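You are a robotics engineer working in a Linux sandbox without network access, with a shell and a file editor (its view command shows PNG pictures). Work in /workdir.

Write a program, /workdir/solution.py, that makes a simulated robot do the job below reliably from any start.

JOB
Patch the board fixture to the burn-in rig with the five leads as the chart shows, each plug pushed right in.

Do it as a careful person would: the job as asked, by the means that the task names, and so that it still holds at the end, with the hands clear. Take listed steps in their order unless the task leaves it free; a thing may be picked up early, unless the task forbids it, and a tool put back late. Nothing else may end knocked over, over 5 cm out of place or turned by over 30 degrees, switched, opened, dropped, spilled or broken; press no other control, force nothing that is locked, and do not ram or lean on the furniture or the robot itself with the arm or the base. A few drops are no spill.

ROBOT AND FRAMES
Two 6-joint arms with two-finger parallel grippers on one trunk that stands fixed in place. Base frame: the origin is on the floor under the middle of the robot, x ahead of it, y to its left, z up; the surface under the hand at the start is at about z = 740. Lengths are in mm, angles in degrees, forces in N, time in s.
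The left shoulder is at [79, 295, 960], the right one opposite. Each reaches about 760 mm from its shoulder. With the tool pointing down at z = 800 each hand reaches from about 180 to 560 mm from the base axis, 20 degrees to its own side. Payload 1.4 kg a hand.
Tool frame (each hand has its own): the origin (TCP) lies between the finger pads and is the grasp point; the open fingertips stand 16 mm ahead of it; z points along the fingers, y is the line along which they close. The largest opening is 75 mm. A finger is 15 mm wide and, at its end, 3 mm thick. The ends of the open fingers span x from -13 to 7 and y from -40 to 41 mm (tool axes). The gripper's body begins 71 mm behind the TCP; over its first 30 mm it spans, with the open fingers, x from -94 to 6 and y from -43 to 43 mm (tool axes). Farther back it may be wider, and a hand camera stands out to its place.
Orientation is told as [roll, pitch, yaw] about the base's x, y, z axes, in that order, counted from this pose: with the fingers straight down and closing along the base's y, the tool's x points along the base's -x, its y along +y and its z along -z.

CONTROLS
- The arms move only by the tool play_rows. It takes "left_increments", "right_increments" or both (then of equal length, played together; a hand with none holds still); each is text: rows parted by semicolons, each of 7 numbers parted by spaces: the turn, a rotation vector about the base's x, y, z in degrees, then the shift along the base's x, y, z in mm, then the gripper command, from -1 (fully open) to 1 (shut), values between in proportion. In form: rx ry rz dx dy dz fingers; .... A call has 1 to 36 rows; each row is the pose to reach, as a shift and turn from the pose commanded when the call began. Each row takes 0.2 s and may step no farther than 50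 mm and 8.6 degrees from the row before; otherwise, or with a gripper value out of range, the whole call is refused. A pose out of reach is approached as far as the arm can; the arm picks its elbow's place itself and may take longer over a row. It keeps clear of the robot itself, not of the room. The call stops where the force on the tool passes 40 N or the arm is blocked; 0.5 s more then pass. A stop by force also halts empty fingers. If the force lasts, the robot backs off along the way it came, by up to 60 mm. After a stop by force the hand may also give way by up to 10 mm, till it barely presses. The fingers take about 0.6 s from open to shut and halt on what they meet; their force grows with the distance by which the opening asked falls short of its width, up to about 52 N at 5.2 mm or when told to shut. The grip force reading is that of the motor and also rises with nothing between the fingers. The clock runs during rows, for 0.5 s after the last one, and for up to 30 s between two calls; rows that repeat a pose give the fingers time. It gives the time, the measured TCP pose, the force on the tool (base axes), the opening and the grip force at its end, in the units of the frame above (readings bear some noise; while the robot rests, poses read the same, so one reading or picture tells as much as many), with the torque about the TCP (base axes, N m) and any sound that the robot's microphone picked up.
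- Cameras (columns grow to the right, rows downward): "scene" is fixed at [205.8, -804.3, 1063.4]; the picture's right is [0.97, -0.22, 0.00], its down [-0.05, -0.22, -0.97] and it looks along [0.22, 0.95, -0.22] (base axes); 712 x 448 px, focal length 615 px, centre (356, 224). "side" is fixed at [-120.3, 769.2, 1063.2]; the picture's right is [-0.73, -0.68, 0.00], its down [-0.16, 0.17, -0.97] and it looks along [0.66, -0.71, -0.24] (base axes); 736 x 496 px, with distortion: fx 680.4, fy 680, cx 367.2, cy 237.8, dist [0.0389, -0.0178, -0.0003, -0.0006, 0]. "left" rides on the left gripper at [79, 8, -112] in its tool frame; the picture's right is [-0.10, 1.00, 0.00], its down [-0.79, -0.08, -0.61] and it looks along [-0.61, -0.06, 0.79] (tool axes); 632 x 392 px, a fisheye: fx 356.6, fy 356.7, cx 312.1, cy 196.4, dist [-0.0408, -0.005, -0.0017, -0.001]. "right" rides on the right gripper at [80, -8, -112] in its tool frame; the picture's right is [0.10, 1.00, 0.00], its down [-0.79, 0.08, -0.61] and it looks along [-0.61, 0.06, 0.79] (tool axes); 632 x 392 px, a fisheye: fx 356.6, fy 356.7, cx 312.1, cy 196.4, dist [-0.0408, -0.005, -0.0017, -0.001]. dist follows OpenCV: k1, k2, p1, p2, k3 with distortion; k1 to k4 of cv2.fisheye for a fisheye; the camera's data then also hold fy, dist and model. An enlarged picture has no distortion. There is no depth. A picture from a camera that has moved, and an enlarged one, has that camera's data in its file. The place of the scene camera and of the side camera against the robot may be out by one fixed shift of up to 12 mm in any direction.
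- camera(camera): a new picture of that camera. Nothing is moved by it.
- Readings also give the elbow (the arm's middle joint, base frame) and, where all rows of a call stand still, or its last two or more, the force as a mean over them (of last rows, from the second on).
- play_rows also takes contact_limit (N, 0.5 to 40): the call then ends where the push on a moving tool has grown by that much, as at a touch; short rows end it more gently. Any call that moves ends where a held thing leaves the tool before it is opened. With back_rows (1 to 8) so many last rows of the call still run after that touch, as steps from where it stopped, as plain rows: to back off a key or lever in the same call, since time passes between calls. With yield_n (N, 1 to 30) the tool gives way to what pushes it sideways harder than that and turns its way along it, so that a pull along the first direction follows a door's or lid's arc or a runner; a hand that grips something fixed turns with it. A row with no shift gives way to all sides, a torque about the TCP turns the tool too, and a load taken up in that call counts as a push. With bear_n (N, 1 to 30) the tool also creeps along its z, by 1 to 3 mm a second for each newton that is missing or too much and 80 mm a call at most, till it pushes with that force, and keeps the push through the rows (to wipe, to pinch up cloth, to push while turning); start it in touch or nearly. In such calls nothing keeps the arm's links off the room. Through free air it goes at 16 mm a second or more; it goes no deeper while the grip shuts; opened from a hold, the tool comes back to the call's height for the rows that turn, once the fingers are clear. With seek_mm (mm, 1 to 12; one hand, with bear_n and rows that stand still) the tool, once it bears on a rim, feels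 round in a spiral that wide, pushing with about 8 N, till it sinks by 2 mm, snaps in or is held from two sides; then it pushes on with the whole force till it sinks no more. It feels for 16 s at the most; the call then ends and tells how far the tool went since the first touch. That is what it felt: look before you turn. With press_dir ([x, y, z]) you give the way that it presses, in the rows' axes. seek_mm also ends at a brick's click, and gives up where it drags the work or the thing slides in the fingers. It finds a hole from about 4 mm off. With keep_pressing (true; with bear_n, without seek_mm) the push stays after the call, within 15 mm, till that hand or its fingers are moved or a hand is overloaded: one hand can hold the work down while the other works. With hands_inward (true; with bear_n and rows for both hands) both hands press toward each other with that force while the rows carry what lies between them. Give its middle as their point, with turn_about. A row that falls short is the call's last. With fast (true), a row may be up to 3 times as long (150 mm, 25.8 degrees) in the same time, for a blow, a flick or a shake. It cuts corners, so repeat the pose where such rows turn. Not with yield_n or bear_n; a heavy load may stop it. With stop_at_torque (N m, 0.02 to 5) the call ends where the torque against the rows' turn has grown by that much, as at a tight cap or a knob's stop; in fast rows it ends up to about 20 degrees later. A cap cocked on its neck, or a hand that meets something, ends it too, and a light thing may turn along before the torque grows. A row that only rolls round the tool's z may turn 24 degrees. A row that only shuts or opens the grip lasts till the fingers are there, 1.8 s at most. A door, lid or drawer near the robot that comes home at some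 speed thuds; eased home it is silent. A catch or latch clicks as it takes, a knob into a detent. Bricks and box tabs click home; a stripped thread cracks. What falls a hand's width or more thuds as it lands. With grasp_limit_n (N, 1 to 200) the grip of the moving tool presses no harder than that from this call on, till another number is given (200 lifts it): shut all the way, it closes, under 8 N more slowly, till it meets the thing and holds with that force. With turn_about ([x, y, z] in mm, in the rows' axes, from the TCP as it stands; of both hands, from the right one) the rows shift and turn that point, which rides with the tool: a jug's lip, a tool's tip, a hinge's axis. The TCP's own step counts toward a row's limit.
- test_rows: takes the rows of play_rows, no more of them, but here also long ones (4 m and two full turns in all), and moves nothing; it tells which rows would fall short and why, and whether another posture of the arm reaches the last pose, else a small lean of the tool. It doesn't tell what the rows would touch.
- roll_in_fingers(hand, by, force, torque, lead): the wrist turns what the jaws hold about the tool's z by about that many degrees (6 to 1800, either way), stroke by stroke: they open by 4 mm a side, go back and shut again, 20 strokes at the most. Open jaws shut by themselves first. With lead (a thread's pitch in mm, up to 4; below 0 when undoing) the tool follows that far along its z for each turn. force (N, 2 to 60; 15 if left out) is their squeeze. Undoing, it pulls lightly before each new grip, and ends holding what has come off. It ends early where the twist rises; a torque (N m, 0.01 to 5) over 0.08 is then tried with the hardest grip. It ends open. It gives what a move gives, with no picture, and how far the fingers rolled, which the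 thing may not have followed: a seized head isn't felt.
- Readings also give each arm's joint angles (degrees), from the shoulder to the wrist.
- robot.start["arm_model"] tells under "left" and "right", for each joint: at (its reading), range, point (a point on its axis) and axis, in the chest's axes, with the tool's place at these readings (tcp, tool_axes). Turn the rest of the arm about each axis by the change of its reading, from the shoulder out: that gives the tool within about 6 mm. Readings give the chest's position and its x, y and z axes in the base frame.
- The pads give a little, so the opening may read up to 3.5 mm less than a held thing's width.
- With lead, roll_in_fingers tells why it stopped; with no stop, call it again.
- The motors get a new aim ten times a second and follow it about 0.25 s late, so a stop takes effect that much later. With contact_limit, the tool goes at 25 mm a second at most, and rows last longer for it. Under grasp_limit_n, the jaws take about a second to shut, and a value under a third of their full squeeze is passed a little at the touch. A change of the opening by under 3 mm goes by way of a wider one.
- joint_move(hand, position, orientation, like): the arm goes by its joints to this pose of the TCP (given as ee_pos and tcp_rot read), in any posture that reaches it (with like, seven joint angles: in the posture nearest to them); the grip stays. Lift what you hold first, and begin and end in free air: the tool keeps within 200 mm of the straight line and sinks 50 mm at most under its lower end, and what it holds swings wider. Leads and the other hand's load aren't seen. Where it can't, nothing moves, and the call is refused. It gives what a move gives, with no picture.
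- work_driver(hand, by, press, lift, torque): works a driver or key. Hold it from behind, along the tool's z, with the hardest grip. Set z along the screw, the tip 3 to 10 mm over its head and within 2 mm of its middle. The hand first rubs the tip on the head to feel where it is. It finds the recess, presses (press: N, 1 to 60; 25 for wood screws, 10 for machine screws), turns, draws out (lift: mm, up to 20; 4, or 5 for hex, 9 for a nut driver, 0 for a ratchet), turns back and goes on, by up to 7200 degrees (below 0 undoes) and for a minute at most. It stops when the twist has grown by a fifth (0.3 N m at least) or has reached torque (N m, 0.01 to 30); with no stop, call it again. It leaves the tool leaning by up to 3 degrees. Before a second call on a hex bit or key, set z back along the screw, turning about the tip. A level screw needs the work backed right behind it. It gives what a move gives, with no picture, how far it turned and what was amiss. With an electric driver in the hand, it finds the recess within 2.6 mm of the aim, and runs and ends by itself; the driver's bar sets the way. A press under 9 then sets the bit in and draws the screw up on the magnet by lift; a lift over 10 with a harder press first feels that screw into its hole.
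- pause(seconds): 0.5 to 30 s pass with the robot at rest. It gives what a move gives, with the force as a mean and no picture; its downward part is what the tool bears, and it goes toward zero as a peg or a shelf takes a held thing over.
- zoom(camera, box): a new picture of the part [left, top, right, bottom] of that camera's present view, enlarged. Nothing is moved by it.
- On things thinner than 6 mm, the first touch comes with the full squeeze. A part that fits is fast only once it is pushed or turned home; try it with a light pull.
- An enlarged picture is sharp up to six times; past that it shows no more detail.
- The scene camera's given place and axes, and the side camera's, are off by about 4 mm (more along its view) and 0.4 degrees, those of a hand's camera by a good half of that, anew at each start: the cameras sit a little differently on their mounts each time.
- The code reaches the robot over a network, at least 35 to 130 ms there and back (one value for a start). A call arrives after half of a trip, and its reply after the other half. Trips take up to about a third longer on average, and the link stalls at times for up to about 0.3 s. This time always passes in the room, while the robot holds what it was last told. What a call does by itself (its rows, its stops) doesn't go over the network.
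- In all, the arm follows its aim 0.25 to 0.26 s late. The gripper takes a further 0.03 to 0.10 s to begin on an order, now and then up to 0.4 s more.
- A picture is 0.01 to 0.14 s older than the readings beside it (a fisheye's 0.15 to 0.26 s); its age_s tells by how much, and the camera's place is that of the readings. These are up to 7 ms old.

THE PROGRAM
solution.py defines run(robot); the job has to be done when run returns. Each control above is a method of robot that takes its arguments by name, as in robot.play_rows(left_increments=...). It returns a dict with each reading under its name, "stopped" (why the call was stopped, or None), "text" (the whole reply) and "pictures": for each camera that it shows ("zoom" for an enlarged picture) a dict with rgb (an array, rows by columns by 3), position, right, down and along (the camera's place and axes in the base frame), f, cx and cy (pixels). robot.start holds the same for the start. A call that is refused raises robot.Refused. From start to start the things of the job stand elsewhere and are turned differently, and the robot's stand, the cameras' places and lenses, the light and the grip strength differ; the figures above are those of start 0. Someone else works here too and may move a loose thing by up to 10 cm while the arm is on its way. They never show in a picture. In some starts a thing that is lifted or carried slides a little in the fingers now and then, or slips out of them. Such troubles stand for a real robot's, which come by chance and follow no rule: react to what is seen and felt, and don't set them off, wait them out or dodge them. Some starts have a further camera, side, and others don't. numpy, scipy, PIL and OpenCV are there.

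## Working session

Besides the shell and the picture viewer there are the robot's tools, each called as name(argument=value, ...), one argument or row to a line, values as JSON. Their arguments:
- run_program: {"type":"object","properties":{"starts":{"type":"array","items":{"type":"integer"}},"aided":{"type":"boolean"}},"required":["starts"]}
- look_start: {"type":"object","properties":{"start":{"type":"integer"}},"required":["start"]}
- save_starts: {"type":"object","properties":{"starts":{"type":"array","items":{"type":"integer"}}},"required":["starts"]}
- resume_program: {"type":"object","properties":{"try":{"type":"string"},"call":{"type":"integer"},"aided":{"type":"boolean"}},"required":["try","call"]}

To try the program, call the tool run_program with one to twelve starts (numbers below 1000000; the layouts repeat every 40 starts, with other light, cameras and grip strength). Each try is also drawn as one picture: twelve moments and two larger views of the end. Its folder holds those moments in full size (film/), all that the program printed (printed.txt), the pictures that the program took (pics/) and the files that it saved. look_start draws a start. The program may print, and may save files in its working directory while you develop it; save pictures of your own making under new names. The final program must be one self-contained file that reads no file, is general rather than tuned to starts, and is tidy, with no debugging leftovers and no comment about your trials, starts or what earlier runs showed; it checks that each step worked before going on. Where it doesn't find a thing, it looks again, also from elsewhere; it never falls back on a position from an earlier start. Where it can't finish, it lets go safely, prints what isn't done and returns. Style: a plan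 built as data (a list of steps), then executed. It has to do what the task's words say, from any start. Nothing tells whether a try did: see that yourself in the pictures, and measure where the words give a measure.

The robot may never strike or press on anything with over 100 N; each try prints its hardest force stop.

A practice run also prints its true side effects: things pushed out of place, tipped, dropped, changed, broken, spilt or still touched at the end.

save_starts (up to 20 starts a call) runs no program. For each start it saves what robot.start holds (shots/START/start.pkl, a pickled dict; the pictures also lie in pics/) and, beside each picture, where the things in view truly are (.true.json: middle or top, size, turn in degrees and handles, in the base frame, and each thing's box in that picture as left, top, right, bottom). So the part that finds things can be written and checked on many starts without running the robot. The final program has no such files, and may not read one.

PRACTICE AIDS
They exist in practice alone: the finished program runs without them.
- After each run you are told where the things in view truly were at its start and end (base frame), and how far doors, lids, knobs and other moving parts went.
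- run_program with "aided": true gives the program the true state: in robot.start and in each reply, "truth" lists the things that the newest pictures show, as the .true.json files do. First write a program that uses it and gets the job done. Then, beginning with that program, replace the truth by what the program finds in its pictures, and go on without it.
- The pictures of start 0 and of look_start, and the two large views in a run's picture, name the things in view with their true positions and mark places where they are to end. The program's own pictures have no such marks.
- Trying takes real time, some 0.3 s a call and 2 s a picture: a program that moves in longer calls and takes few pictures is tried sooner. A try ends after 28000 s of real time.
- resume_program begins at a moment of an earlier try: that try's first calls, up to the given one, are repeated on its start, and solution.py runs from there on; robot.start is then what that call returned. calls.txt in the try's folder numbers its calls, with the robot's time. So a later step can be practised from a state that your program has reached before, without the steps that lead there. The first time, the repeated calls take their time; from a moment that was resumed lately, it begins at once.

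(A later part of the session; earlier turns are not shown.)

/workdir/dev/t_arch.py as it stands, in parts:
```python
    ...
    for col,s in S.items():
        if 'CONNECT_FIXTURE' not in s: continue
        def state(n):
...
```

View /workdir/runs/050_start43/film.png

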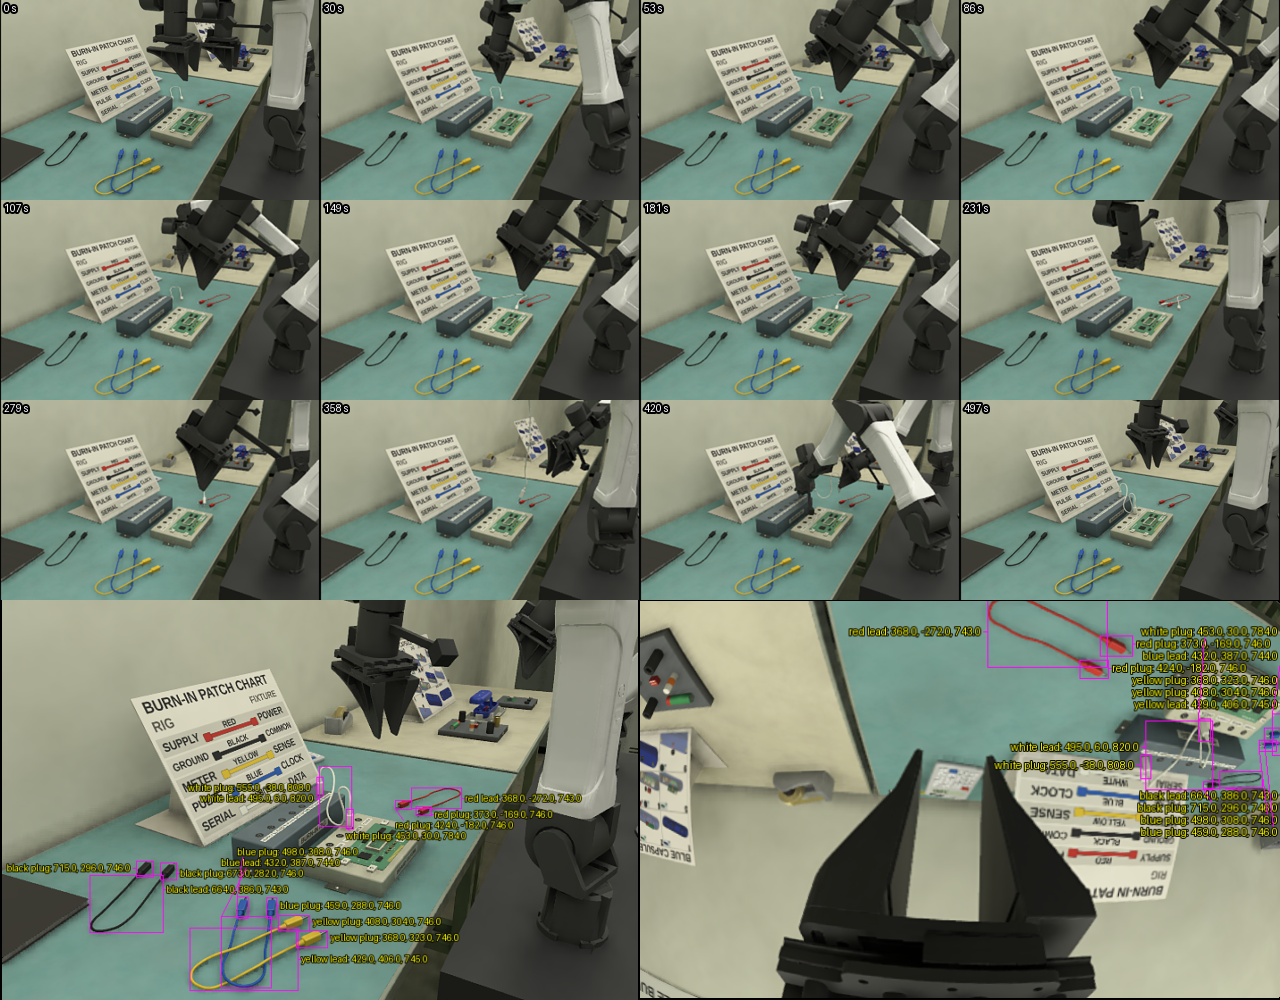

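```bash
cd /workdir/dev; ls *.py | tr '\n' ' '; echo; cat t_arch2.py; timeout 500 python t_arch2.py 036 039 048 2>&1 | cut -c1-190 | tail -100
```

```text
_res.py an4.py ba0.py cam.py cat2.py dbg.py e1.py e2.py e3.py e4.py e5.py e6.py e7.py ed.py halt_after.py halt_ins.py halt_lead.py halt_rig.py ins_stats.py j0.py j1.py j2.py kin.py last_full.py ld.py lib0.py mont.py mot0.py plot.py q1.py q2.py q3.py t1.py t10.py t11.py t12.py t13.py t2.py t3.py t4.py t5.py t6.py t7.py t8.py t9.py t_arch.py t_arch2.py t_body.py t_depth.py t_depth2.py t_fam.py t_light.py t_map.py t_roll.py t_side.py t_tmp.py t_tow.py t_turn.py t_twist.py u1.py u10.py u11.py u12.py u13.py u2.py u3.py u4.py u5.py u6.py u7.py u8.py u9.py ut.py v1.py v2.py w1.py w2.py w3.py w4.py w5.py x1.py x2.py x3.py x4.py x5.py x6.py x7.py x8.py x_taut.py xa.py y1.py y2.py y3.py z1.py z2.py z3.py z4.py z5.py z6.py z7.py z8.py 
from ld import *
import re
G={}; exec(src(*'abcdefgh'),G); globals().update({k:v for k,v in G.items() if k[0]!='_'})
def carry(a,b):
    c=np.cross(a,b); return rot(unit(c)*np.degrees(np.arctan2(norm(c),a@b)))
def ang(u,v,ax): return np.degrees(np.arctan2(np.cross(u,v)@ax,u@v))
rows=[]
for run in sorted(sum((glob.glob('../runs/%s*'%a) for a in sys.argv[1:]),[])):
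    run=run.split('/')[-1]; st,log,pics=loadrun(run); N=[e[1] for e in log if e[0]=='pic']
    L=open('../runs/%s/notes.txt'%run).read().split('\n'); S={}; col=None; stage=None
    for l in L:
        m=re.match(r' *(\d+) (CONNECT_\w+|SHARE|FETCH) (\w+)',l)
        if m: col=m[3]; stage=m[2]; S.setdefault(col,{'n':0})
        m=re.match(r' *(\d+)  held (\w+).*?\] a(-?\d+) s\S+ r(-?\d+)',l)
        if m and stage=='SHARE': S[col]['held']=int(m[1]),m[2]; S[col]['n']+=1
        if m and stage=='FETCH': S[col]['pick']=int(m[1]),m[2],int(m[3]); S[col]['n']=0
        m=re.match(r' *(\d+)  take yaw (\S+) tilt (\S+) az (\S+)',l)
        if m and stage=='SHARE': S[col]['take']=[float(x) for x in m.groups()[1:]]
        m=re.match(r' *(\d+)  side left',l)
        if m: S[col].setdefault('carry',int(m[1]))
    for col,s in S.items():
        if not all(k in s for k in('held','pick','carry')) or s['n']!=1 or s['carry']<s['held'][0]: continue
        n,low=s['held']; top='left' if low=='right' else 'right'; sd=1 if top=='left' else -1; A=pics[N.index(n)]['arms']; nxt=pics[N.index(n)+1]['arms']
        T=Pose(*A[top]['tool'])@Pose(*A[top]['plug']); B=Pose(*A[low]['tool'])@Pose(*nxt[low]['plug'])
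        ty=Pose(*A[top]['tool']).R[:,1]; by=Pose(*A[low]['tool']).R[:,1]
        y=carry(-UP,B.R[:,2])@carry(-T.R[:,2],-UP)@ty; c0=ang(y,by,B.R[:,2])
        p=pics[N.index(s['pick'][0])]; tool=Pose(*p['arms'][s['pick'][1]]['tool'])
        pl=[np.array(t['centre']) for t in p['truth'] if t['name']==col+' plug']; pl.sort(key=lambda c:norm(c-tool.p))
        if len(pl)<2:
            for q in pics[:N.index(s['pick'][0])][::-1]:
                pl=[np.array(t['centre']) for t in q['truth'] if t['name']==col+' plug']; pl.sort(key=lambda c:norm(c-tool.p))
                if len(pl)==2: break
        u=tool.into(pl[1])[1]*sd
        Tr=pics[N.index(s['carry'])]['truth']; pl=[np.array(t['centre']) for t in Tr if t['name']==col+' plug']; ld=[t for t in Tr if t['name']==col+' lead']
        if len(pl)<2: continue
        d=np.array(ld[0]['centre'])-(pl[0]+pl[1])/2
        rows.append((np.sign(u),wrap(c0*sd),u,d[0],d[2],s['take'][0]*sd,s['take'][1],s['pick'][2],col,top,run))
rows.sort()
for r in rows: print('c0 %4.0f U %4.0f  fwd %4.0f z %3.0f  yaw %3.0f tilt %2.0f a%d'%r[1:8],*r[8:])
c0  123 U  -13  fwd   -5 z  87  yaw  55 tilt  2 a54 blue left 039_start50
c0  124 U -124  fwd   46 z  59  yaw  55 tilt  6 a55 black left 048_start48
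c0  124 U  -28  fwd   46 z  66  yaw  55 tilt  4 a55 black left 039_start15
c0  124 U  -54  fwd   45 z  68  yaw  55 tilt  4 a55 red right 048_start62
c0  124 U  -45  fwd   46 z  68  yaw  55 tilt  3 a55 yellow left 039_start66
c0  124 U  -49  fwd   44 z  70  yaw  55 tilt  3 a55 blue left 048_start48
c0  124 U  -43  fwd   43 z  70  yaw  55 tilt  2 a55 blue left 048_start49
c0  124 U  -44  fwd   36 z  23  yaw  55 tilt  1 a54 yellow left 039_start40
c0  125 U  -49  fwd   44 z  68  yaw  55 tilt  3 a55 white right 039_start50
c0  125 U  -55  fwd   -2 z  88  yaw  55 tilt  4 a54 white right 048_start43
c0  125 U  -50  fwd   45 z  64  yaw  55 tilt  2 a55 black left 039_start66
c0  125 U  -35  fwd   44 z  70  yaw  55 tilt  4 a55 red right 039_start8
c0  125 U -106  fwd   43 z  68  yaw  55 tilt  4 a54 red right 039_start66
c0  125 U -153  fwd   47 z  62  yaw  55 tilt  6 a55 black left 039_start8
c0  125 U  -38  fwd   46 z  63  yaw  55 tilt  3 a55 yellow left 039_start50
c0  125 U  -35  fwd   43 z  70  yaw  55 tilt  4 a55 blue left 039_start15
c0  125 U  -32  fwd   44 z  67  yaw  55 tilt  3 a55 black left 039_start50
c0  125 U  -32  fwd   46 z  66  yaw  55 tilt  3 a56 black left 048_start84
c0  125 U  -40  fwd   46 z  65  yaw  55 tilt  2 a52 black left 048_start43
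c0  126 U  -47  fwd   44 z  68  yaw  55 tilt  3 a55 black left 048_start62
c0  126 U  -69  fwd   46 z  66  yaw  55 tilt  3 a55 red right 039_start40
c0  126 U  -35  fwd    8 z  88  yaw  55 tilt  2 a55 red right 039_start50
c0  126 U  -51  fwd   44 z  70  yaw  55 tilt  5 a55 red right 048_start84
c0  126 U  -33  fwd   44 z  69  yaw  55 tilt  3 a54 red right 048_start48
c0  126 U -104  fwd   44 z  69  yaw  55 tilt  3 a55 white right 039_start40
c0  126 U  -52  fwd   44 z  68  yaw  55 tilt  3 a56 white right 048_start49
c0  126 U  -39  fwd   44 z  70  yaw  55 tilt  3 a55 black left 048_start49
c0  126 U  -44  fwd   45 z  68  yaw  55 tilt  3 a56 blue left 039_start66
c0  126 U  -39  fwd   44 z  69  yaw  55 tilt  4 a56 yellow left 039_start54
c0  126 U  -34  fwd   46 z  68  yaw  55 tilt  4 a55 white right 048_start48
c0  126 U -119  fwd   45 z  68  yaw  55 tilt  3 a55 black left 039_start54
c0  126 U  -51  fwd   44 z  68  yaw  55 tilt  3 a56 white right 048_start62
c0  126 U -127  fwd  -12 z  85  yaw  55 tilt  4 a55 black left 039_start40
c0  127 U -196  fwd   45 z  68  yaw  55 tilt  3 a55 white right 039_start54
c0  127 U  -44  fwd   50 z  52  yaw  55 tilt  3 a57 yellow left 048_start43
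c0  127 U  -56  fwd   44 z  68  yaw  55 tilt  3 a55 blue left 039_start40
c0  129 U  -54  fwd   42 z  70  yaw  55 tilt  3 a57 white right 048_start84
c0  121 U   45  fwd    2 z  88  yaw  55 tilt  4 a52 yellow left 048_start62
c0  122 U   48  fwd    3 z  87  yaw  55 tilt  3 a53 yellow left 048_start48
c0  123 U   50  fwd    1 z  87  yaw  55 tilt  3 a54 blue left 048_start84
c0  123 U   48  fwd    5 z  88  yaw  55 tilt  3 a53 yellow left 048_start84
c0  124 U   40  fwd  -14 z  83  yaw  55 tilt  5 a54 blue left 048_start62
c0  124 U   45  fwd    4 z  87  yaw  55 tilt  3 a54 yellow left 039_start8
c0  125 U   59  fwd   -6 z  86  yaw  55 tilt  3 a55 red right 048_start43
c0  125 U   37  fwd    4 z  88  yaw  55 tilt  4 a55 red right 048_start49
c0  125 U   42  fwd  -12 z  84  yaw  55 tilt  3 a55 red right 039_start54
c0  125 U   49  fwd  -26 z  72  yaw  55 tilt  4 a55 blue left 039_start54
c0  126 U   53  fwd   -4 z  87  yaw  55 tilt  3 a55 white right 039_start8
c0  126 U   49  fwd   -0 z  88  yaw  55 tilt  4 a55 red right 039_start15
```

```bash
cd /workdir/dev; timeout 550 python t_arch.py 030 036 039 048 2>&1 | cut -c1-150 | grep -v "nan *nan | rig  *nan" | tail -100
```

```text
Traceback (most recent call last):
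  File "/workdir/dev/t_arch.py", line 26, in <module>
    rows.append((righ,col,*first([s['carry']]),*first(s['CONNECT_RIG'][::-1]),*first(s['CONNECT_FIXTURE']),*first(later),*first(later[::-1]),run,'top=
                                  ~^^^^^^^^^
KeyError: 'carry'
```

```bash
cd /workdir/dev; sed -i "s/if 'CONNECT_FIXTURE' not in s: continue/if 'CONNECT_FIXTURE' not in s or 'carry' not in s or 'CONNECT_RIG' not in s: continue/" t_arch.py; timeout 550 python t_arch.py 036 039 044 048 2>&1 | cut -c1-150 | tail -110
```

```text
l black  carry  -47  64 | rig  -50  46 | over  -55  46 | done  -55  52 | end  -55  52 044_start40 top=rig
l black  carry  -46  65 | rig  -50  52 | over  -55  48 | done  -54  55 | end  -54  55 048_start43 top=rig
l black  carry  -45  64 | rig  -51  46 | over  -56  46 | done  -53  53 | end  -53  53 039_start66 top=rig
l black  carry  -46  59 | rig  -48  46 | over  -53  47 | done  -53  50 | end  -53  50 048_start48 top=rig
l black  carry  -48  56 | rig  -47  42 | over  -52  44 | done  -53  49 | end  -53  49 044_start8 top=rig
l black  carry  -47  62 | rig  -48  52 | over  -52  52 | done  -52  55 | end  -52  55 039_start8 top=rig
l black  carry  -44  67 | rig  -47  61 | over  -50  66 | done  -48  71 | end  -53  58 039_start50 top=rig
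l black  carry  -44  68 | rig  -36  78 | over  -48  71 | done  -46  73 | end  -46  73 048_start62 top=rig
l black  carry  -45  66 | rig  -39  75 | over  -44  76 | done  -43  77 | end  -43  77 048_start84 top=rig
l black  carry  -45  68 | rig  -46  66 | over  -42  80 | done  -39  83 | end  -39  83 039_start54 top=rig
l black  carry   12  85 | rig  -11  83 | over  -28  88 | done  -31  84 | end  -31  84 039_start40 top=rig
l black  carry    6  87 | rig  -13  83 | over  -30  87 | done  -31  85 | end  -31  85 044_start47 top=rig
l blue   carry  -45  69 | rig  -51  48 | over  -56  48 | done  -56  47 | end  -56  46 044_start40 top=rig
l blue   carry  -44  70 | rig  -50  52 | over  -55  51 | done  -56  50 | end  -56  45 048_start48 top=rig
l blue   carry  -45  68 | rig  -51  50 | over  -57  48 | done  -56  48 | end  -56  48 039_start66 top=rig
l blue   carry  -44  68 | rig  -51  48 | over  -56  48 | done  -56  47 | end  -56  44 044_start8 top=rig
l blue   carry  -45  68 | rig  -51  48 | over  -56  48 | done  -55  47 | end  -55  47 039_start40 top=rig
l blue   carry  -45  68 | rig  -50  51 | over  -56  50 | done  -55  57 | end  -55  57 044_start47 top=rig
l blue   carry  -51  54 | rig  -41  62 | over  -51  58 | done  -51  54 | end  -52  46 039_start8 top=fix
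l blue   carry  -49  38 | rig  -38  40 | over  -47  34 | done  -47  44 | end  -47  44 048_start43 top=fix
l blue   carry    5  87 | rig  -12  85 | over  -21  88 | done  -22  88 | end  -39  51 039_start50 top=rig
l blue   carry   14  83 | rig  -15  84 | over  -25  88 | done  -21  89 | end  -34  82 048_start62 top=rig
l blue   carry   -1  87 | rig  -11  83 | over  -17  90 | done  -15  89 | end  -27  85 048_start84 top=rig
l blue   carry   26  72 | rig   -7  84 | over   -5  91 | done   -4  91 | end   -1  85 039_start54 top=rig
l red    carry  -46  66 | rig  -20  80 | over  -21  87 | done  nan nan | end  nan nan 039_start40 top=fix
l red    carry   -9  88 | rig   -3  88 | over   49  40 | done  nan nan | end  nan nan 039_start50 top=fix
l red    carry   12  84 | rig   22  68 | over   38  26 | done  nan nan | end  nan nan 039_start54 top=fix
l red    carry  -43  68 | rig  -20  82 | over  -27  85 | done  nan nan | end  nan nan 039_start66 top=fix
l red    carry  -44  70 | rig  -18  84 | over  -19  89 | done  nan nan | end  nan nan 039_start8 top=fix
l red    carry  -31  77 | rig  -14  82 | over   24  86 | done  nan nan | end  nan nan 044_start40 top=fix
l red    carry  -31  79 | rig  -14  83 | over   29  83 | done  nan nan | end  nan nan 044_start47 top=fix
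l red    carry  -31  78 | rig  -11  84 | over   31  82 | done  nan nan | end  nan nan 044_start8 top=fix
l red    carry  -44  70 | rig  -21  82 | over  -24  86 | done  -30  83 | end  -30  83 048_start84 top=fix
l red    carry  -43  69 | rig  -17  83 | over  -18  88 | done  -26  85 | end  -26  85 048_start48 top=fix
l red    carry  -45  68 | rig  -17  84 | over  -19  88 | done  -26  86 | end  -26  86 048_start62 top=fix
l red    carry    7  86 | rig   20  72 | over   37  26 | done   34  21 | end   34  21 048_start43 top=fix
l white  carry   -5  15 | rig    0  12 | over   -7   9 | done   -9  10 | end  -10  10 044_start47 top=fix
l white  carry  -46  68 | rig  -21  81 | over   16  88 | done   -5  89 | end   -5  89 048_start48 top=fix
l white  carry  -43  70 | rig  -20  82 | over   16  88 | done   -3  90 | end  -16  85 048_start84 top=fix
l white  carry  -45  68 | rig  -19  82 | over   15  89 | done   -2  90 | end   47  51 039_start50 top=fix
l white  carry  -45  69 | rig  -18  82 | over   14  90 | done   -2  90 | end   34  35 039_start40 top=fix
l white  carry  -45  68 | rig  -19  82 | over   16  89 | done    1  90 | end   30  79 039_start54 top=fix
l white  carry  -44  68 | rig  -18  84 | over   19  88 | done    3  90 | end  -12  86 048_start62 top=fix
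l white  carry   23  27 | rig   21  25 | over   12  26 | done   15  33 | end   22  30 039_start66 top=fix
l white  carry    4  87 | rig   10  82 | over   40  27 | done   42  33 | end   43  30 039_start8 top=fix
l white  carry  -29  78 | rig  -12  82 | over   48  47 | done   46  48 | end   48  32 044_start40 top=fix
l white  carry    1  88 | rig    4  86 | over   46  34 | done   47  32 | end   47  26 048_start43 top=fix
l white  carry  -28  79 | rig  -12  83 | over   50  46 | done   47  49 | end   39  27 044_start8 top=fix
l yellow carry  -50  52 | rig  -50  38 | over  -40  42 | done  -41  45 | end  -42  41 048_start43 top=rig
l yellow carry  -46  68 | rig  -51  48 | over  -39  32 | done  -40  38 | end  -39  37 039_start66 top=rig
l yellow carry  -44  69 | rig  -51  48 | over  -35  60 | done  -35  63 | end  -39  57 039_start54 top=rig
l yellow carry  -46  63 | rig  -51  43 | over  -33  56 | done  -35  60 | end  -44  42 039_start50 top=rig
l yellow carry  -36  23 | rig  -27  22 | over  -34  28 | done  -34  28 | end  -35  27 039_start40 top=rig
l yellow carry   -2  88 | rig  -19  82 | over  -26  78 | done  -34  74 | end  -42  60 048_start62 top=rig
l yellow carry   -2  16 | rig    1  13 | over  -29  17 | done  -31  21 | end  -32  19 044_start40 top=rig
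l yellow carry   -4  16 | rig    2  12 | over  -30  18 | done  -31  22 | end  -33  19 044_start47 top=rig
l yellow carry   -5  88 | rig  -17  82 | over  -19  82 | done  -28  79 | end  -42  58 048_start84 top=rig
l yellow carry   -4  87 | rig  -14  82 | over  -11  84 | done  -21  83 | end  -21  83 039_start8 top=rig
l yellow carry   -3  87 | rig  -15  82 | over   -9  86 | done  -20  84 | end  -20  84 048_start48 top=rig
l yellow carry    5  16 | rig    3  14 | over  -31  18 | done   -9  18 | end  -12  16 044_start8 top=rig
r black  carry  -32  77 | rig   11  85 | over  -47  54 | done  -47  50 | end  -45  28 044_start15 top=fix
r black  carry  -44  70 | rig   18  84 | over   -8  92 | done    7  91 | end    3  92 048_start49 top=fix
r black  carry   -4  16 | rig   -1  11 | over    7   7 | done    8   9 | end   12  20 044_start49 top=fix
r black  carry  -47  66 | rig   23  80 | over    2  91 | done   16  88 | end   19  86 039_start15 top=fix
r blue   carry  -29  30 | rig  -29  30 | over  -29  30 | done  -29  30 | end  -30  30 044_start49 top=fix
r blue   carry  -42  71 | rig   17  84 | over  -19  87 | done   -7  89 | end  -22  53 044_start15 top=fix
r blue   carry  -43  70 | rig   18  83 | over  -17  88 | done   -6  89 | end  -38  44 048_start49 top=fix
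r blue   carry  -43  70 | rig   16  84 | over  -17  88 | done   -6  89 | end  -25  45 039_start15 top=fix
r red    carry   -5  16 | rig    0  10 | over   -0   6 | done   -4   9 | end   -4   9 044_start15 top=rig
r red    carry   -5  17 | rig   -0  12 | over   -1   8 | done   -4  10 | end   -4  10 044_start49 top=rig
r red    carry    0  88 | rig   15  82 | over   26  84 | done   34  81 | end   34  81 039_start15 top=rig
r red    carry   -4  88 | rig   16  82 | over   30  83 | done   36  79 | end   36  79 048_start49 top=rig
r white  carry  -53  48 | rig   51  48 | over   56  46 | done  nan nan | end  nan nan 039_start15 top=rig
r white  carry   -4  88 | rig   14  82 | over   26  87 | done  nan nan | end  nan nan 044_start15 top=rig
r white  carry  -46  67 | rig   50  48 | over   56  52 | done  nan nan | end  nan nan 044_start49 top=rig
r white  carry  -45  68 | rig   51  49 | over   56  47 | done   56  46 | end   56  46 048_start49 top=rig
r yellow carry   21  21 | rig  -20  20 | over  -26  17 | done  -30  24 | end  -30  16 039_start15 top=fix
r yellow carry  -13  14 | rig    7  14 | over  -11  18 | done  -16  23 | end  -13  18 048_start49 top=rig
r yellow carry   -3  16 | rig   -1  12 | over   -9  16 | done  -14  19 | end  -13  19 044_start49 top=fix
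r yellow carry  -26  36 | rig    5  27 | over   -1  28 | done   -1  36 | end   -1  36 044_start15 top=fix
```

```bash
cd /workdir/dev; timeout 550 python t_arch2.py 044 049 2>&1 | cut -c1-150 | tail -50; diff ../runs/044_start40/solution.py ../runs/039_start40/solution.py | head -150
```

```text
c0  -15 U  -75  fwd   32 z  77  yaw  55 tilt  3 a54 red right 044_start40
c0  -15 U  -31  fwd   32 z  77  yaw  55 tilt  4 a55 black left 044_start15
c0  -15 U  -32  fwd   32 z  78  yaw  55 tilt  3 a55 red right 044_start8
c0  -15 U  -34  fwd   28 z  79  yaw  55 tilt  3 a55 white right 044_start8
c0  -14 U  -50  fwd   30 z  79  yaw  55 tilt  3 a56 red right 044_start47
c0  -13 U  -98  fwd   30 z  78  yaw  55 tilt  3 a55 white right 044_start40
c0  124 U  -32  fwd   44 z  64  yaw  55 tilt  3 a55 black left 049_start43
c0  124 U  -47  fwd   44 z  68  yaw  55 tilt  3 a55 blue left 044_start8
c0  124 U -158  fwd   48 z  56  yaw  55 tilt  6 a55 black left 044_start8
c0  125 U -185  fwd   46 z  64  yaw  55 tilt  3 a54 black left 044_start40
c0  125 U  -53  fwd   44 z  69  yaw  55 tilt  3 a56 blue left 044_start40
c0  125 U  -32  fwd   42 z  71  yaw  55 tilt  4 a55 blue left 044_start15
c0  125 U  -51  fwd   45 z  67  yaw  55 tilt  3 a56 white right 044_start49
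c0  126 U  -47  fwd   44 z  67  yaw  55 tilt  4 a54 red right 049_start43
c0  126 U  -45  fwd   45 z  68  yaw  55 tilt  2 a56 blue left 044_start47
c0  126 U -153  fwd   40 z  66  yaw  55 tilt  2 a56 blue left 049_start43
c0  127 U  -45  fwd   50 z  52  yaw  55 tilt  2 a57 yellow left 049_start43
c0  -16 U   42  fwd    2 z  16  yaw  55 tilt  3 a55 yellow left 044_start40
c0  -15 U   44  fwd    4 z  15  yaw  55 tilt  2 a55 white right 044_start47
c0  -15 U   44  fwd    4 z  16  yaw  55 tilt  3 a54 yellow left 044_start47
c0  -14 U   48  fwd    4 z  16  yaw  55 tilt  2 a55 red right 044_start15
c0  -14 U   47  fwd   -6 z  16  yaw  55 tilt  3 a54 yellow left 044_start8
c0  -14 U   35  fwd    4 z  17  yaw  55 tilt  3 a55 red right 044_start49
c0  -13 U   51  fwd    4 z  16  yaw  55 tilt  2 a56 black left 044_start49
c0  -13 U   45  fwd    3 z  16  yaw  55 tilt  2 a55 yellow left 044_start49
c0  124 U   47  fwd   -6 z  87  yaw  55 tilt  3 a54 black left 044_start47
c0  126 U  111  fwd    4 z  88  yaw  55 tilt  4 a55 white right 044_start15
159,164d158
< STAND_FRONT, STAND_TOP = 160.0, 885.0
< # Points of the gripper's body, of the wrist and of the camera, in the tool.
< HAND_POINTS = np.array([[x, y, -71] for x in (6, -44, -94) for y in (-43, 0, 43)]
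<                        + [[x, y, -190] for x in (0, -88) for y in (-40, 40)]
<                        + [[x, y, z] for x in (65, 92) for y in (-20, 20) for z in (-100, -125)]
<                        + [[x, y, -20] for x in (6, -32) for y in (-24, 24)])
253c247
<         """With the tool truly at this pose: the degrees left to the joints' limits, or the mm to the robot's stand."""
---
>         """How many degrees the joints have left to their limits with the tool truly at this pose."""
255,259c249
<         if room < -5:
<             return room
<         joints = joints - self.bend(joints)
<         x, _, z = self.tool(joints).out(HAND_POINTS).T
<         return min(self.margin(joints), np.maximum(x - STAND_FRONT, z - STAND_TOP).min())
---
>         return room if room < -5 else self.margin(joints - self.bend(joints))
516,517c506,507
<     def __init__(self, count, pitch, inward):
<         self.count, self.pose, self.inward = count, None, inward    # the sign of x toward the other panel
---
>     def __init__(self, count, pitch):
>         self.count, self.pitch, self.pose = count, pitch, None
650c640
<         self.fixture, self.rig = self.panels = Panel(5, 40.0, 1), Panel(7, 36.0, -1)
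---
>         self.fixture, self.rig = self.panels = Panel(5, 40.0), Panel(7, 36.0)
798,799c788
<     IN_SOCKET = ["relief", "front", "rear", "end"]
<     ABOVE_PANEL = IN_SOCKET + ["fore", "aft"]
---
>     ABOVE_PANEL = ["relief", "fore", "aft", "front", "rear", "end"]
1096,1098c1085
<     STEPS, IN_HOLE, PINCHING, HOME = 17, -2.1, -10.6, -13.0
<     # The pin's way for raking a cable aside: toward the other row of sockets, and along its own.
<     RAKE = np.array([[-24, 0], [-8, 8], [0, 13], [20, 13], [40, 30], [20, 13], [0, 13], [-2, 4]])
---
>     STEPS, IN_HOLE, HOME = 17, -2.1, -13.0
1105c1092
<         self.axes, self.slack, self.tracked = rot([0, 0, yaw]), None, False
---
>         self.axes, self.slack = rot([0, 0, yaw]), None
1120c1107
<     def measure(self, in_hole=False):
---
>     def measure(self, parts=Plug.ENDS):
1125,1135c1112,1116
<         self.follow_plug(view, Plug.IN_SOCKET if in_hole else Plug.ENDS)
<         told, held = view.pose, arm.mount.inverse() @ arm.plug
<         guess = told @ (self.slack or Pose())
<         starts, fits = [(guess, 3), (guess, 10)], []
<         if in_hole:
<             miss = (guess @ held).out(Plug.TIP * UP) - self.socket
<             starts[1:] = [(guess.moved(depth * UP - miss), 1) for depth in (-14, -11, -8)]
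<         for view.pose, reach in starts:
<             share = track(view, [self.panel], reach, (reach + 1, 4, reach + 1, 0.5, 0.5, 0.5), min(reach, 2))[0]
<             fits.append((share, told.inverse() @ view.pose))
<             if share > 0.5 and not in_hole:
---
>         told = view.pose
>         for reach in (3, 10):
>             view.pose = told @ (self.slack or Pose())
>             if track(view, [self.panel], reach, (4, 4, 4, 0.5, 0.5, 0.5))[0] > 0.5:
>                 self.slack = told.inverse() @ view.pose
1137,1140d1117
<         share, slack = max(fits, key=lambda fit: fit[0])
<         self.tracked = share > 0.5
<         if self.tracked:
<             self.slack = slack
1143c1120,1121
<         plug = told @ self.slack @ held
---
>         self.follow_plug(view, parts)
>         plug = told @ self.slack @ arm.mount.inverse() @ arm.plug
1157,1168c1135,1147
<     def approach(self, place):
<         self.body.move(self.arm, *(self.goal.moved(self.axes @ place + z * UP) for z in (45, 16)), settle=True)
<         self.measure()
< 
<     def rake(self, side):
<         """Comes down outside any loop of cable that lies round the socket, and pushes it aside with the pin."""
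<         way = self.panel.inward * np.c_[self.RAKE * [1, side], np.zeros(len(self.RAKE))] @ self.panel.pose.R.T @ self.axes
<         self.approach(way[0])
<         way = [way[0] + 16 * UP, *(way + 3 * UP)]
<         path = self.body.line(self.arm, *(self.goal.moved(self.axes @ place) for place in way), step=5)
<         self.body.play({self.arm: self.body.shaken(path, 0.9)}, pressing=True)
<         return way[-1]
---
>     def push_home(self, tip):
>         """Pushes ever harder till the plug has snapped in and is seen to be down; false if it isn't in the hole."""
>         self.body.heard = ""
>         for force in (6, 8, 11, 14, 18, 22):
>             home = [*tip[:2], -16]
>             self.stroke(tip, home, [force] * 10)
>             snapped = "snap" in self.body.heard
>             if snapped:
>                 self.stroke(home, home, [force + 3] * 4)
>             tip = self.measure(["relief", "front", "rear", "end"])
>             if snapped and tip[2] < self.HOME or tip[2] > 2 * self.IN_HOLE:
>                 break
>         return snapped or tip[2] < self.HOME
1170,1171c1149,1151
<     def find_hole(self, start):
<         """Sets the tip down and sweeps till it drops in. Gives where it then is."""
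---
>     def run(self):
>         self.body.move(self.arm, self.goal.moved(45 * UP), self.goal.moved(16 * UP), settle=True)
>         self.measure()
1173c1153
<         self.stroke(start, place, np.clip(np.linspace(-2, 1, self.STEPS), 0, 1))
---
>         self.stroke(place + 13 * UP, place, np.clip(np.linspace(-2, 1, self.STEPS), 0, 1))
1176a1157,1158
>                 if self.push_home(tip):
>                     return
1181,1211c1163
<         return tip
< 
<     def push_home(self, tip, wary):
<         """Pushes ever harder till the plug snaps in, and tells whether it is right down.
< 
<         A wary push ends early where a cable may lie between the plug and the panel.
<         """
<         for force in (6, 8, 11, 14, 18, 22):
<             home = [*tip[:2], -16]
<             self.stroke(tip, home, [force] * 10)
<             if "snap" in self.body.heard:
<                 self.stroke(home, home, [force + 3] * 4)
<                 break
<             tip = self.measure(in_hole=True)
<             if tip[2] > 2 * self.IN_HOLE or wary and force > 8 and tip[2] < self.PINCHING:
<                 break
<         self.stroke(home, home, [2] * 6)
<         depth = self.measure(in_hole=True)[2]
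<         return depth < self.HOME if self.tracked else "snap" in self.body.heard and force < 14
< 
<     def run(self):
<         for side, wary in ((0, True), (self.arm.side, True), (-self.arm.side, False)):
<             self.body.heard = ""
<             if side:
<                 tip = self.find_hole(self.rake(side))
<             else:
<                 self.approach(np.zeros(3))
<                 tip = self.find_hole(np.array([-1.0, 0, 11]))
<             if tip[2] < self.IN_HOLE and self.push_home(tip, wary):
<                 return
<             self.stroke(tip * [1, 1, 0], tip * [1, 1, 0] + 20 * UP, np.linspace(0, -2 - 12 * ("snap" in self.body.heard), 8))
---
```

```bash
cd /workdir; cat dev/dbg.py; cat dev/res.sh dev/halt_lead.py; grep -n "CONNECT\|FETCH\|SHARE" runs/048_start43/notes.txt | head -20; cat src/b_arm.py | sed -n 130,285p
```

```text
import pickle,functools,traceback
np.set_printoptions(precision=1,suppress=True,linewidth=200)
LOG=[]; DBG={'tag':None,'truth':None,'n':0}; TXT=[]
def note(*a): TXT.append('%4d '%DBG['n']+' '.join(str(x) for x in a))
_call,_pic=Body.call,Body.picture
def call(s,control,**kw):
    r=_call(s,control,**kw); DBG['n']+=1
    LOG.append(('move',{a.name:a.aim.copy() for a in s.arms},{k:v for k,v in r.items() if k not in('pictures','text')}))
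    odd=[(k,r[k]) for k in r if 'reach' in k or 'short' in k or 'heard' in k]
    if r['stopped'] or odd: note('  STOP',r['stopped'],odd)
    return r
def picture(s,name,box=None):
    r=s.robot.camera(camera=name) if box is None else s.robot.zoom(camera=name,box=box)
    DBG['truth']=r.get('truth'); DBG['n']+=1
    LOG.append(('pic',DBG['n'],name,DBG['tag'],{a.name:dict(q=a.joints.copy(),tool=(a.pose.p,a.pose.R),cam=((a.pose@a.mount).p,(a.pose@a.mount).R),mount=(a.mount.p,a.mount.R),width=a.width,aim=a.aim.copy(),errors=a.errors.copy(),plug=a.plug and (a.plug.p,a.plug.R)) for a in s.arms},r.get('truth')))
    return r['pictures'][name if box is None else 'zoom']
Body.call,Body.picture=call,picture
def desc(H): return H and '%s a%.0f s%.0f r%.0f'%(H.p,np.degrees(np.arctan2(H.R[0,2],H.R[2,2])),np.degrees(H.R[1,2]),(np.degrees(np.arctan2(H.R[1,0],H.R[1,1]))+45)%90-45)
def tnear(p):
    L=[t for t in DBG['truth'] or [] if 'plug' in t['name']]
    if not L: return ''
    t=min(L,key=lambda t:norm(t['centre']-p)); return 'T:%s %s t%s'%(t['name'][:3],np.array(t['centre'])-p,t['tilt'])
def hook(owner,name,after=None,before=None,tag=None):
    f=getattr(owner,name) if owner else globals()[name]
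    @functools.wraps(f)
    def g(*a,**k):
        old=DBG['tag']
        if tag: DBG['tag']=tag
        if before: before(*a,**k)
        try: r=f(*a,**k)
        finally: DBG['tag']=old
        if after: after(r,*a,**k)
        return r
    setattr(owner,name,g) if owner else globals().update({name:g})
hook(None,'best_fit',lambda r,*a,**k:DBG.update(fit='sh%.2f sc%.2f'%r[1:]))
hook(None,'fit_plug',lambda r,*a,**k:DBG.update(ps=r[1]))
hook(None,'track',lambda r,*a,**k:DBG.update(tr=r[0],trm=max(r[0],DBG.get('trm',0))))
hook(Job,'survey',lambda r,j:note('fix',j.bench.fixture.pose.p,'%.1f'%heading(j.bench.fixture.pose.R[:,0]),[j.bench.count(a) for a in j.arms]),tag='survey')
hook(Job,'read',lambda r,j:note('chart',[(l.colour,*l.sockets.values()) for l in j.leads],j.bench.chart.p,'%.0f'%heading(j.bench.chart.R[:,0])),tag='chart')
hook(Job,'plugs_in_sight',tag='search')
hook(Job,'sight_lying',lambda r,j,a,p,c,reach,*x:note(' lying',reach,r and r[0].p,r and '%.0f dip%.0f q%.2f'%(heading(r[0].R[:,2]),np.degrees(r[0].R[2,2]),r[1]),DBG['fit'],tnear((r[0] if r else p).p)),tag='lying')
hook(Job,'choose_grasp',lambda r,*a:r and note(' grasp',r[0].name,r[1].p,r[2]))
hook(Job,'sight_standing',lambda r,j,a,p,reach,*x:note(' standing',reach,r[0].p,r[0].p-p.p,'tilt',np.degrees(np.arcsin(r[0].R[:2,2])),DBG['fit'],tnear(r[0].p)),tag='standing')
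hook(Job,'take_standing',before=lambda j,a,p,*l:note(' take yaw %.0f'%heading(-p.R[:,0]),'tilt %.0f az %.0f'%(np.degrees(np.arccos(-p.R[2,2])),heading(p.R[:,2]))))
hook(Job,'handier_place',lambda r,j,a,p,g:note(' tow',p.p,'%.0f'%heading(p.R[:,2]),'->',r and r.p,r and '%.0f'%heading(r.R[:,2])))
hook(Job,'close_on',lambda r,j,a,p:note(' held',a.name,a.width,desc(a.plug),'from',desc(p),DBG['fit']),tag='held')
hook(Insertion,'measure',lambda r,s,*a,**k:note('  tip',r,'tr%.2f ps%.2f'%(DBG.pop('trm',0),DBG['ps']),desc(s.arm.plug),'F',s.arm.force@s.axes,tnear(s.socket+12*UP)),before=lambda *a,**k:DBG.pop('trm',0),tag='insert')
hook(Job,'inspect',tag='inspect')
hook(Panel,'bareness',lambda r,*a:note(' bare tr%.2f'%DBG['tr'],(r*100).astype(int)))
hook(Insertion,'rake',before=lambda s,side:note(' RAKE',side))
def ckpt(name):
    def before(j,*a):
        if a and len(getattr(a[0],'seated',()))==2: return
        vs,j.views=j.views,[]
        note(name.upper(),*[l.colour for l in a if hasattr(l,'colour')])
        rb,j.body.robot=j.body.robot,None; CK[DBG['n']]=pickle.dumps(j); j.body.robot=rb; DBG['job']=j; j.views=vs
    return before
CK={}
import sys,types
_m=sys.modules['ckmod']=types.ModuleType('ckmod')
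for _c in (Job,Lead,Body,Arm,Bench,Panel,Pose,View): _c.__module__='ckmod'; setattr(_m,_c.__name__,_c)
for n in ('survey','fetch','share','connect_rig','connect_fixture','recover','unplug','hang'): hook(Job,n,before=ckpt(n))
_print=print
def print(*a): note('##',*a); _print('[%d]'%DBG['n'],' '.join(map(str,a))[:130])
_run=run
RESUME=None
class Halt(BaseException): pass
def verdict(robot,j):
    T={}
    for c in ('scene','left','right'):
        for t in robot.camera(camera=c).get('truth') or []:
            if 'plug' in t['name']: T[t['name'],tuple(t['centre'])]=t
    if not T: return
    S=[(e,i,p.socket(i)) for e,p in j.panels.items() for i in range(p.count)]
    C=np.array([k[1] for k in T]); near=lambda c:min(S,key=lambda s:norm((s[2]-c)[:2]))
    off=np.median([near(c)[2]-c for c in C],axis=0); out=[]
    want={'red':(6,4),'black':(4,2),'yellow':(2,3),'blue':(3,0),'white':(0,1)}
    for (n,c),t in sorted(T.items()):
        e,i,p=near(c+off); ok=want[n[:-5]][e=='fixture']==i and norm((p-c-off)[:2])<8 and c[2]<(809.5 if e=='rig' else 784.5) and c[2]>780 and t['tilt']<6
        if not ok: out.append('%s %s%d %s t%d'%(n[:3],e[0],i,np.array(c),t['tilt']))
    print('VERDICT',len(T),'seen;',out or 'OK')
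def run(robot):
    global Job
    if RESUME:
        j=pickle.loads(RESUME[1]); j.body.robot=robot; DBG['n']=RESUME[0]; DBG['job']=j; J=Job; Job=lambda r:j
        for a in j.arms: a.read(robot.start)
        j.leads=[l for l in j.leads if l.open_ends()]; j.views=getattr(j,'views',[]); j.bench.fixture.inward,j.bench.rig.inward=1,-1
        j.inspected=False
        if not hasattr(j,'missed'): j.missed=[]; j.places={arm: (lying([400, arm.side * 320, 746], -90 * arm.side), (SLANT, 0)) for arm in j.arms}
    try: _run(robot); verdict(robot,DBG['job'])
    except Halt: pass
    except Exception: note(traceback.format_exc()); _print(traceback.format_exc()[-600:])
    finally:
        j=DBG['job']; open('notes.txt','w').write('\n'.join(TXT)+'\n'); pickle.dump(CK,open('ck.pkl','wb'))
        pickle.dump(({**robot.start,'extra':[p.pose and (p.pose.p,p.pose.R) for p in j.bench.panels]},LOG),open('log.pkl','wb'))
_cg=Job.check_grip
def _cg2(j,a):
    old=DBG['tag']; DBG['tag']='side'; before=desc(a.plug); _sa=seen_axis; got=[]
    def sa(*x): r=_sa(*x); got.append(heading((a.pose.R.T@r)[::-2])); return r
    globals()['seen_axis']=sa
    try: _cg(j,a)
    finally: globals()['seen_axis']=_sa; DBG['tag']=old; note(' side',a.name,before,'seen',np.array(got),DBG['fit'],'pin',np.degrees((a.pose@a.plug).R[:2,2]),tnear((a.pose@a.plug).p))
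Job.check_grip=_cg2
#!/bin/bash
# res.sh RUN CALL [extra files]
cd /workdir; r=$1; n=$2; shift 2
python -c "
import pickle;ck=pickle.load(open('runs/$r/ck.pkl','rb'));assert $n in ck,sorted(ck);print('RESUME=',($n,ck[$n]))" > dev/_res.py && dev/mk.sh dev/_res.py "$@"
_cf=Job.connect_fixture
@functools.wraps(_cf)
def _h(j,l):
    _cf(j,l); a=j.hands['rig']; j.body.travel({a:Pose([330,a.side*200,1030],slanted(-30*a.side,10))}); j.body.look(a); raise Halt
Job.connect_fixture=_h
4:  34 FETCH white
45: 116 SHARE white
54: 133 CONNECT_RIG white
65: 154 CONNECT_FIXTURE white
72: 172 FETCH yellow
81: 193 SHARE yellow
90: 210 CONNECT_RIG yellow
103: 233 CONNECT_FIXTURE yellow
112: 253 FETCH blue
140: 327 SHARE blue
149: 344 CONNECT_RIG blue
188: 406 FETCH blue
189: 406 SHARE blue
190: 406 CONNECT_RIG blue
229: 469 FETCH blue
230: 469 SHARE blue
239: 488 CONNECT_RIG blue
271: 549 CONNECT_FIXTURE blue
277: 565 FETCH black
287: 583 SHARE black
    @property
    def aimed(self):
        return self.true_tool(self.aim + self.droop)

    def gripper(self):
        """Corners, in the tool, of convex pieces that cover the fingers and the gripper's body."""
        tip = np.array([[6, 0, 17], [6, 4, 17], [-13, 0, 17], [6, 10, -14], [-30, 0, -14]])
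        root = np.array([[6, 0, -14], [6, 10, -14], [-30, 0, -14], [6, 32, -71], [-94, 0, -71]])
        body = np.array([[x, y, z] for x in (8, -94) for y in (-46, 46) for z in (-66, -80)])
        return [(part + [0, self.width / 2, 0]) * [1, s, 1] for part in (tip, root) for s in (1, -1)] + [body]

    def pushing(self, joints, point, force):
        """The aim at which the soft joints make a point of the tool exert a force."""
        tool, points, axes = self.chain(joints)
        torques = np.cross(axes, tool.out(point) - points) @ force / 1000
        return joints + np.degrees(torques / JOINT_STIFFNESS)


class Body:
    """Moves the arms along joint paths and takes pictures."""

    def __init__(self, robot):
        self.robot, self.heard = robot, ""
        self.arms = [Arm(robot.start, name) for name in HANDS]

    def other(self, arm):
        return self.arms[arm is self.arms[0]]

    def _rows(self, before, after):
        """Splits a step of both arms' joints till it fits into rows."""
        for arm, a, b in zip(self.arms, before, after):
            start, end = arm.tool(a), arm.tool(b)
            if norm(end.p - start.p) > 47 or norm(unrot(end.R @ start.R.T)) > 8 or norm(b - a) > 12:
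                middle = (before + after) / 2
                return self._rows(before, middle) + self._rows(middle, after)
        return [after]

    def play(self, paths, pressing=False):
        """Plays joint paths {arm: [joints, ...]} together; an arm that is pressing may end up blocked."""
        count = max(len(path) for path in paths.values())
        full = [[arm.aim] + list(paths.get(arm, [])) for arm in self.arms]
        steps = np.array([path + path[-1:] * (count + 1 - len(path)) for path in full]).swapaxes(0, 1)
        rows = [row for a, b in zip(steps, steps[1:]) for row in self._rows(a, b)]
        for first in range(0, len(rows), 36):
            texts = {}
            for i, arm in enumerate(self.arms):
                if arm in paths:
                    base, lines = arm.tool(arm.aim), []
                    for row in rows[first:first + 36]:
                        arm.aim, tool = row[i], arm.tool(row[i])
                        numbers = (*unrot(tool.R @ base.R.T), *(tool.p - base.p), 1 - 2 * arm.opening / WIDE_OPEN)
                        lines.append(" ".join(f"{n:.3f}" for n in numbers))
                    texts[arm.name + "_increments"] = ";".join(lines)
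            reply = self.call("play_rows", **texts)
            stopped = reply["stopped"] or next((key for key in reply if "out of reach" in key), None)
            for arm in self.arms:
                if stopped:
                    arm.aim = arm.joints
                if arm.plug and arm.width < NARROWEST_HOLD:
                    arm.plug, stopped = None, f"the {arm.name} hand lost its plug"
            if stopped and pressing and "blocked" in stopped:
                return
            if stopped:
                raise Trouble(stopped)

    def call(self, control, **arguments):
        reply = getattr(self.robot, control)(**arguments)
        for arm in self.arms:
            arm.read(reply)
        self.heard += str(reply.get("heard", ""))
        return reply

    @staticmethod
    def settling(joints, size=1.0):
        """A dying shake that works the joints' friction off."""
        return Body.shaken([joints] * 10, size * np.linspace(1.3, 0.7, 10)) + [joints, joints]

    @staticmethod
    def shaken(path, sizes):
        swings = np.array(path) + np.outer(sizes * (-1) ** np.arange(len(path)), SHAKE)
        return list(np.repeat(swings, 2, 0))

    @staticmethod
    def line(arm, *poses, step=30.0):
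        """The joint path along straight lines from the present aim through the poses."""
        start, joints, path = arm.aimed, arm.aim, []
        for pose in poses:
            count = int(start.distance(pose) / step) + 1
            for k in range(count):
                joints = arm.reach(start.toward(pose, (k + 1) / count), joints)
                path.append(joints)
            start = pose
        return path

    def move(self, arm, *poses, step=30.0, settle=False):
        path = self.line(arm, *poses, step=step)
        self.play({arm: path + (self.settling(path[-1]) if settle else path[-1:])})
        if settle:
            arm.droop += 0.45 * (np.clip(arm.joints - arm.aim, -0.8, 0.8) - arm.droop)

    def find_aims(self):
        """Learns anew which poses the resting arms have been told, as a call that fell short leaves that unsure."""
        self.play({arm: self.settling(arm.aim) for arm in self.arms})
        for arm in self.arms:
            arm.aim = arm.joints - arm.droop

    def creep(self, arm, pose):
        """Goes a short way slowly, shaking the friction off all along."""
        path = self.line(arm, pose, step=3)
        self.play({arm: self.shaken(path, 0.9) + self.settling(path[-1], 0.85)[8:]})

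    def travel(self, *stations):
        """Takes the hands through free air by their joints, to each station {arm: pose} in turn."""
        paths = {arm: [arm.aim] for station in stations for arm in station}
        for station in stations + ({}, {}):
            for arm, path in paths.items():
                path.append(arm.roughly(station[arm]) if arm in station else path[-1])
        self.play({arm: path[1:] for arm, path in paths.items()})

    def together(self, *stations, step=30.0):
        """Takes both hands along straight lines to each station {arm: pose} in turn."""
        paths, starts = {arm: [arm.aim] for arm in self.arms}, {arm: arm.aimed for arm in self.arms}
        for goals in stations:
            count = int(max(starts[arm].distance(goals[arm]) for arm in goals) / step) + 1
            for k, arm in itertools.product(range(count), self.arms):
                paths[arm].append(arm.reach(starts[arm].toward(goals[arm], (k + 1) / count), paths[arm][-1]))
            starts = goals
        self.play({arm: path[1:] + path[-1:] for arm, path in paths.items()})

    def fingers(self, arm, opening):
        arm.opening, arm.plug, arm.misses = opening, None, 0
        self.play({arm: [arm.aim] * 5})

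    def picture(self, name, box=None):
        if box is None:
            return self.robot.camera(camera=name)["pictures"][name]
        return self.robot.zoom(camera=name, box=box)["pictures"]["zoom"]

    def look(self, arm, points=None):
        """A picture of the hand's camera, enlarged round these points if there are any."""
        box, frame = None, arm.fisheye.size
        if points is not None:
            pixels = np.clip(arm.fisheye.pixels((arm.pose @ arm.mount).into(points)), 0, frame)
            half = max(np.ptp(pixels, axis=0).max() / 2, 40)
            if half < 165:
                middle = np.clip((pixels.max(0) + pixels.min(0)) / 2, half, frame - half)
                box = [int(edge) for edge in (*(middle - half), *(middle + half))]
        view = View(self.picture(arm.name, box))
        arm.joints = arm.solve(view.told @ arm.told_mount.inverse(), arm.joints)[0]
        view.pose = arm.pose @ arm.mount
        for part in arm.gripper():
            corners = view.pixels(arm.mount.into(part)).astype(np.int32)
            cv2.fillConvexPoly(view.clear, cv2.convexHull(corners), 0)
        return view
```

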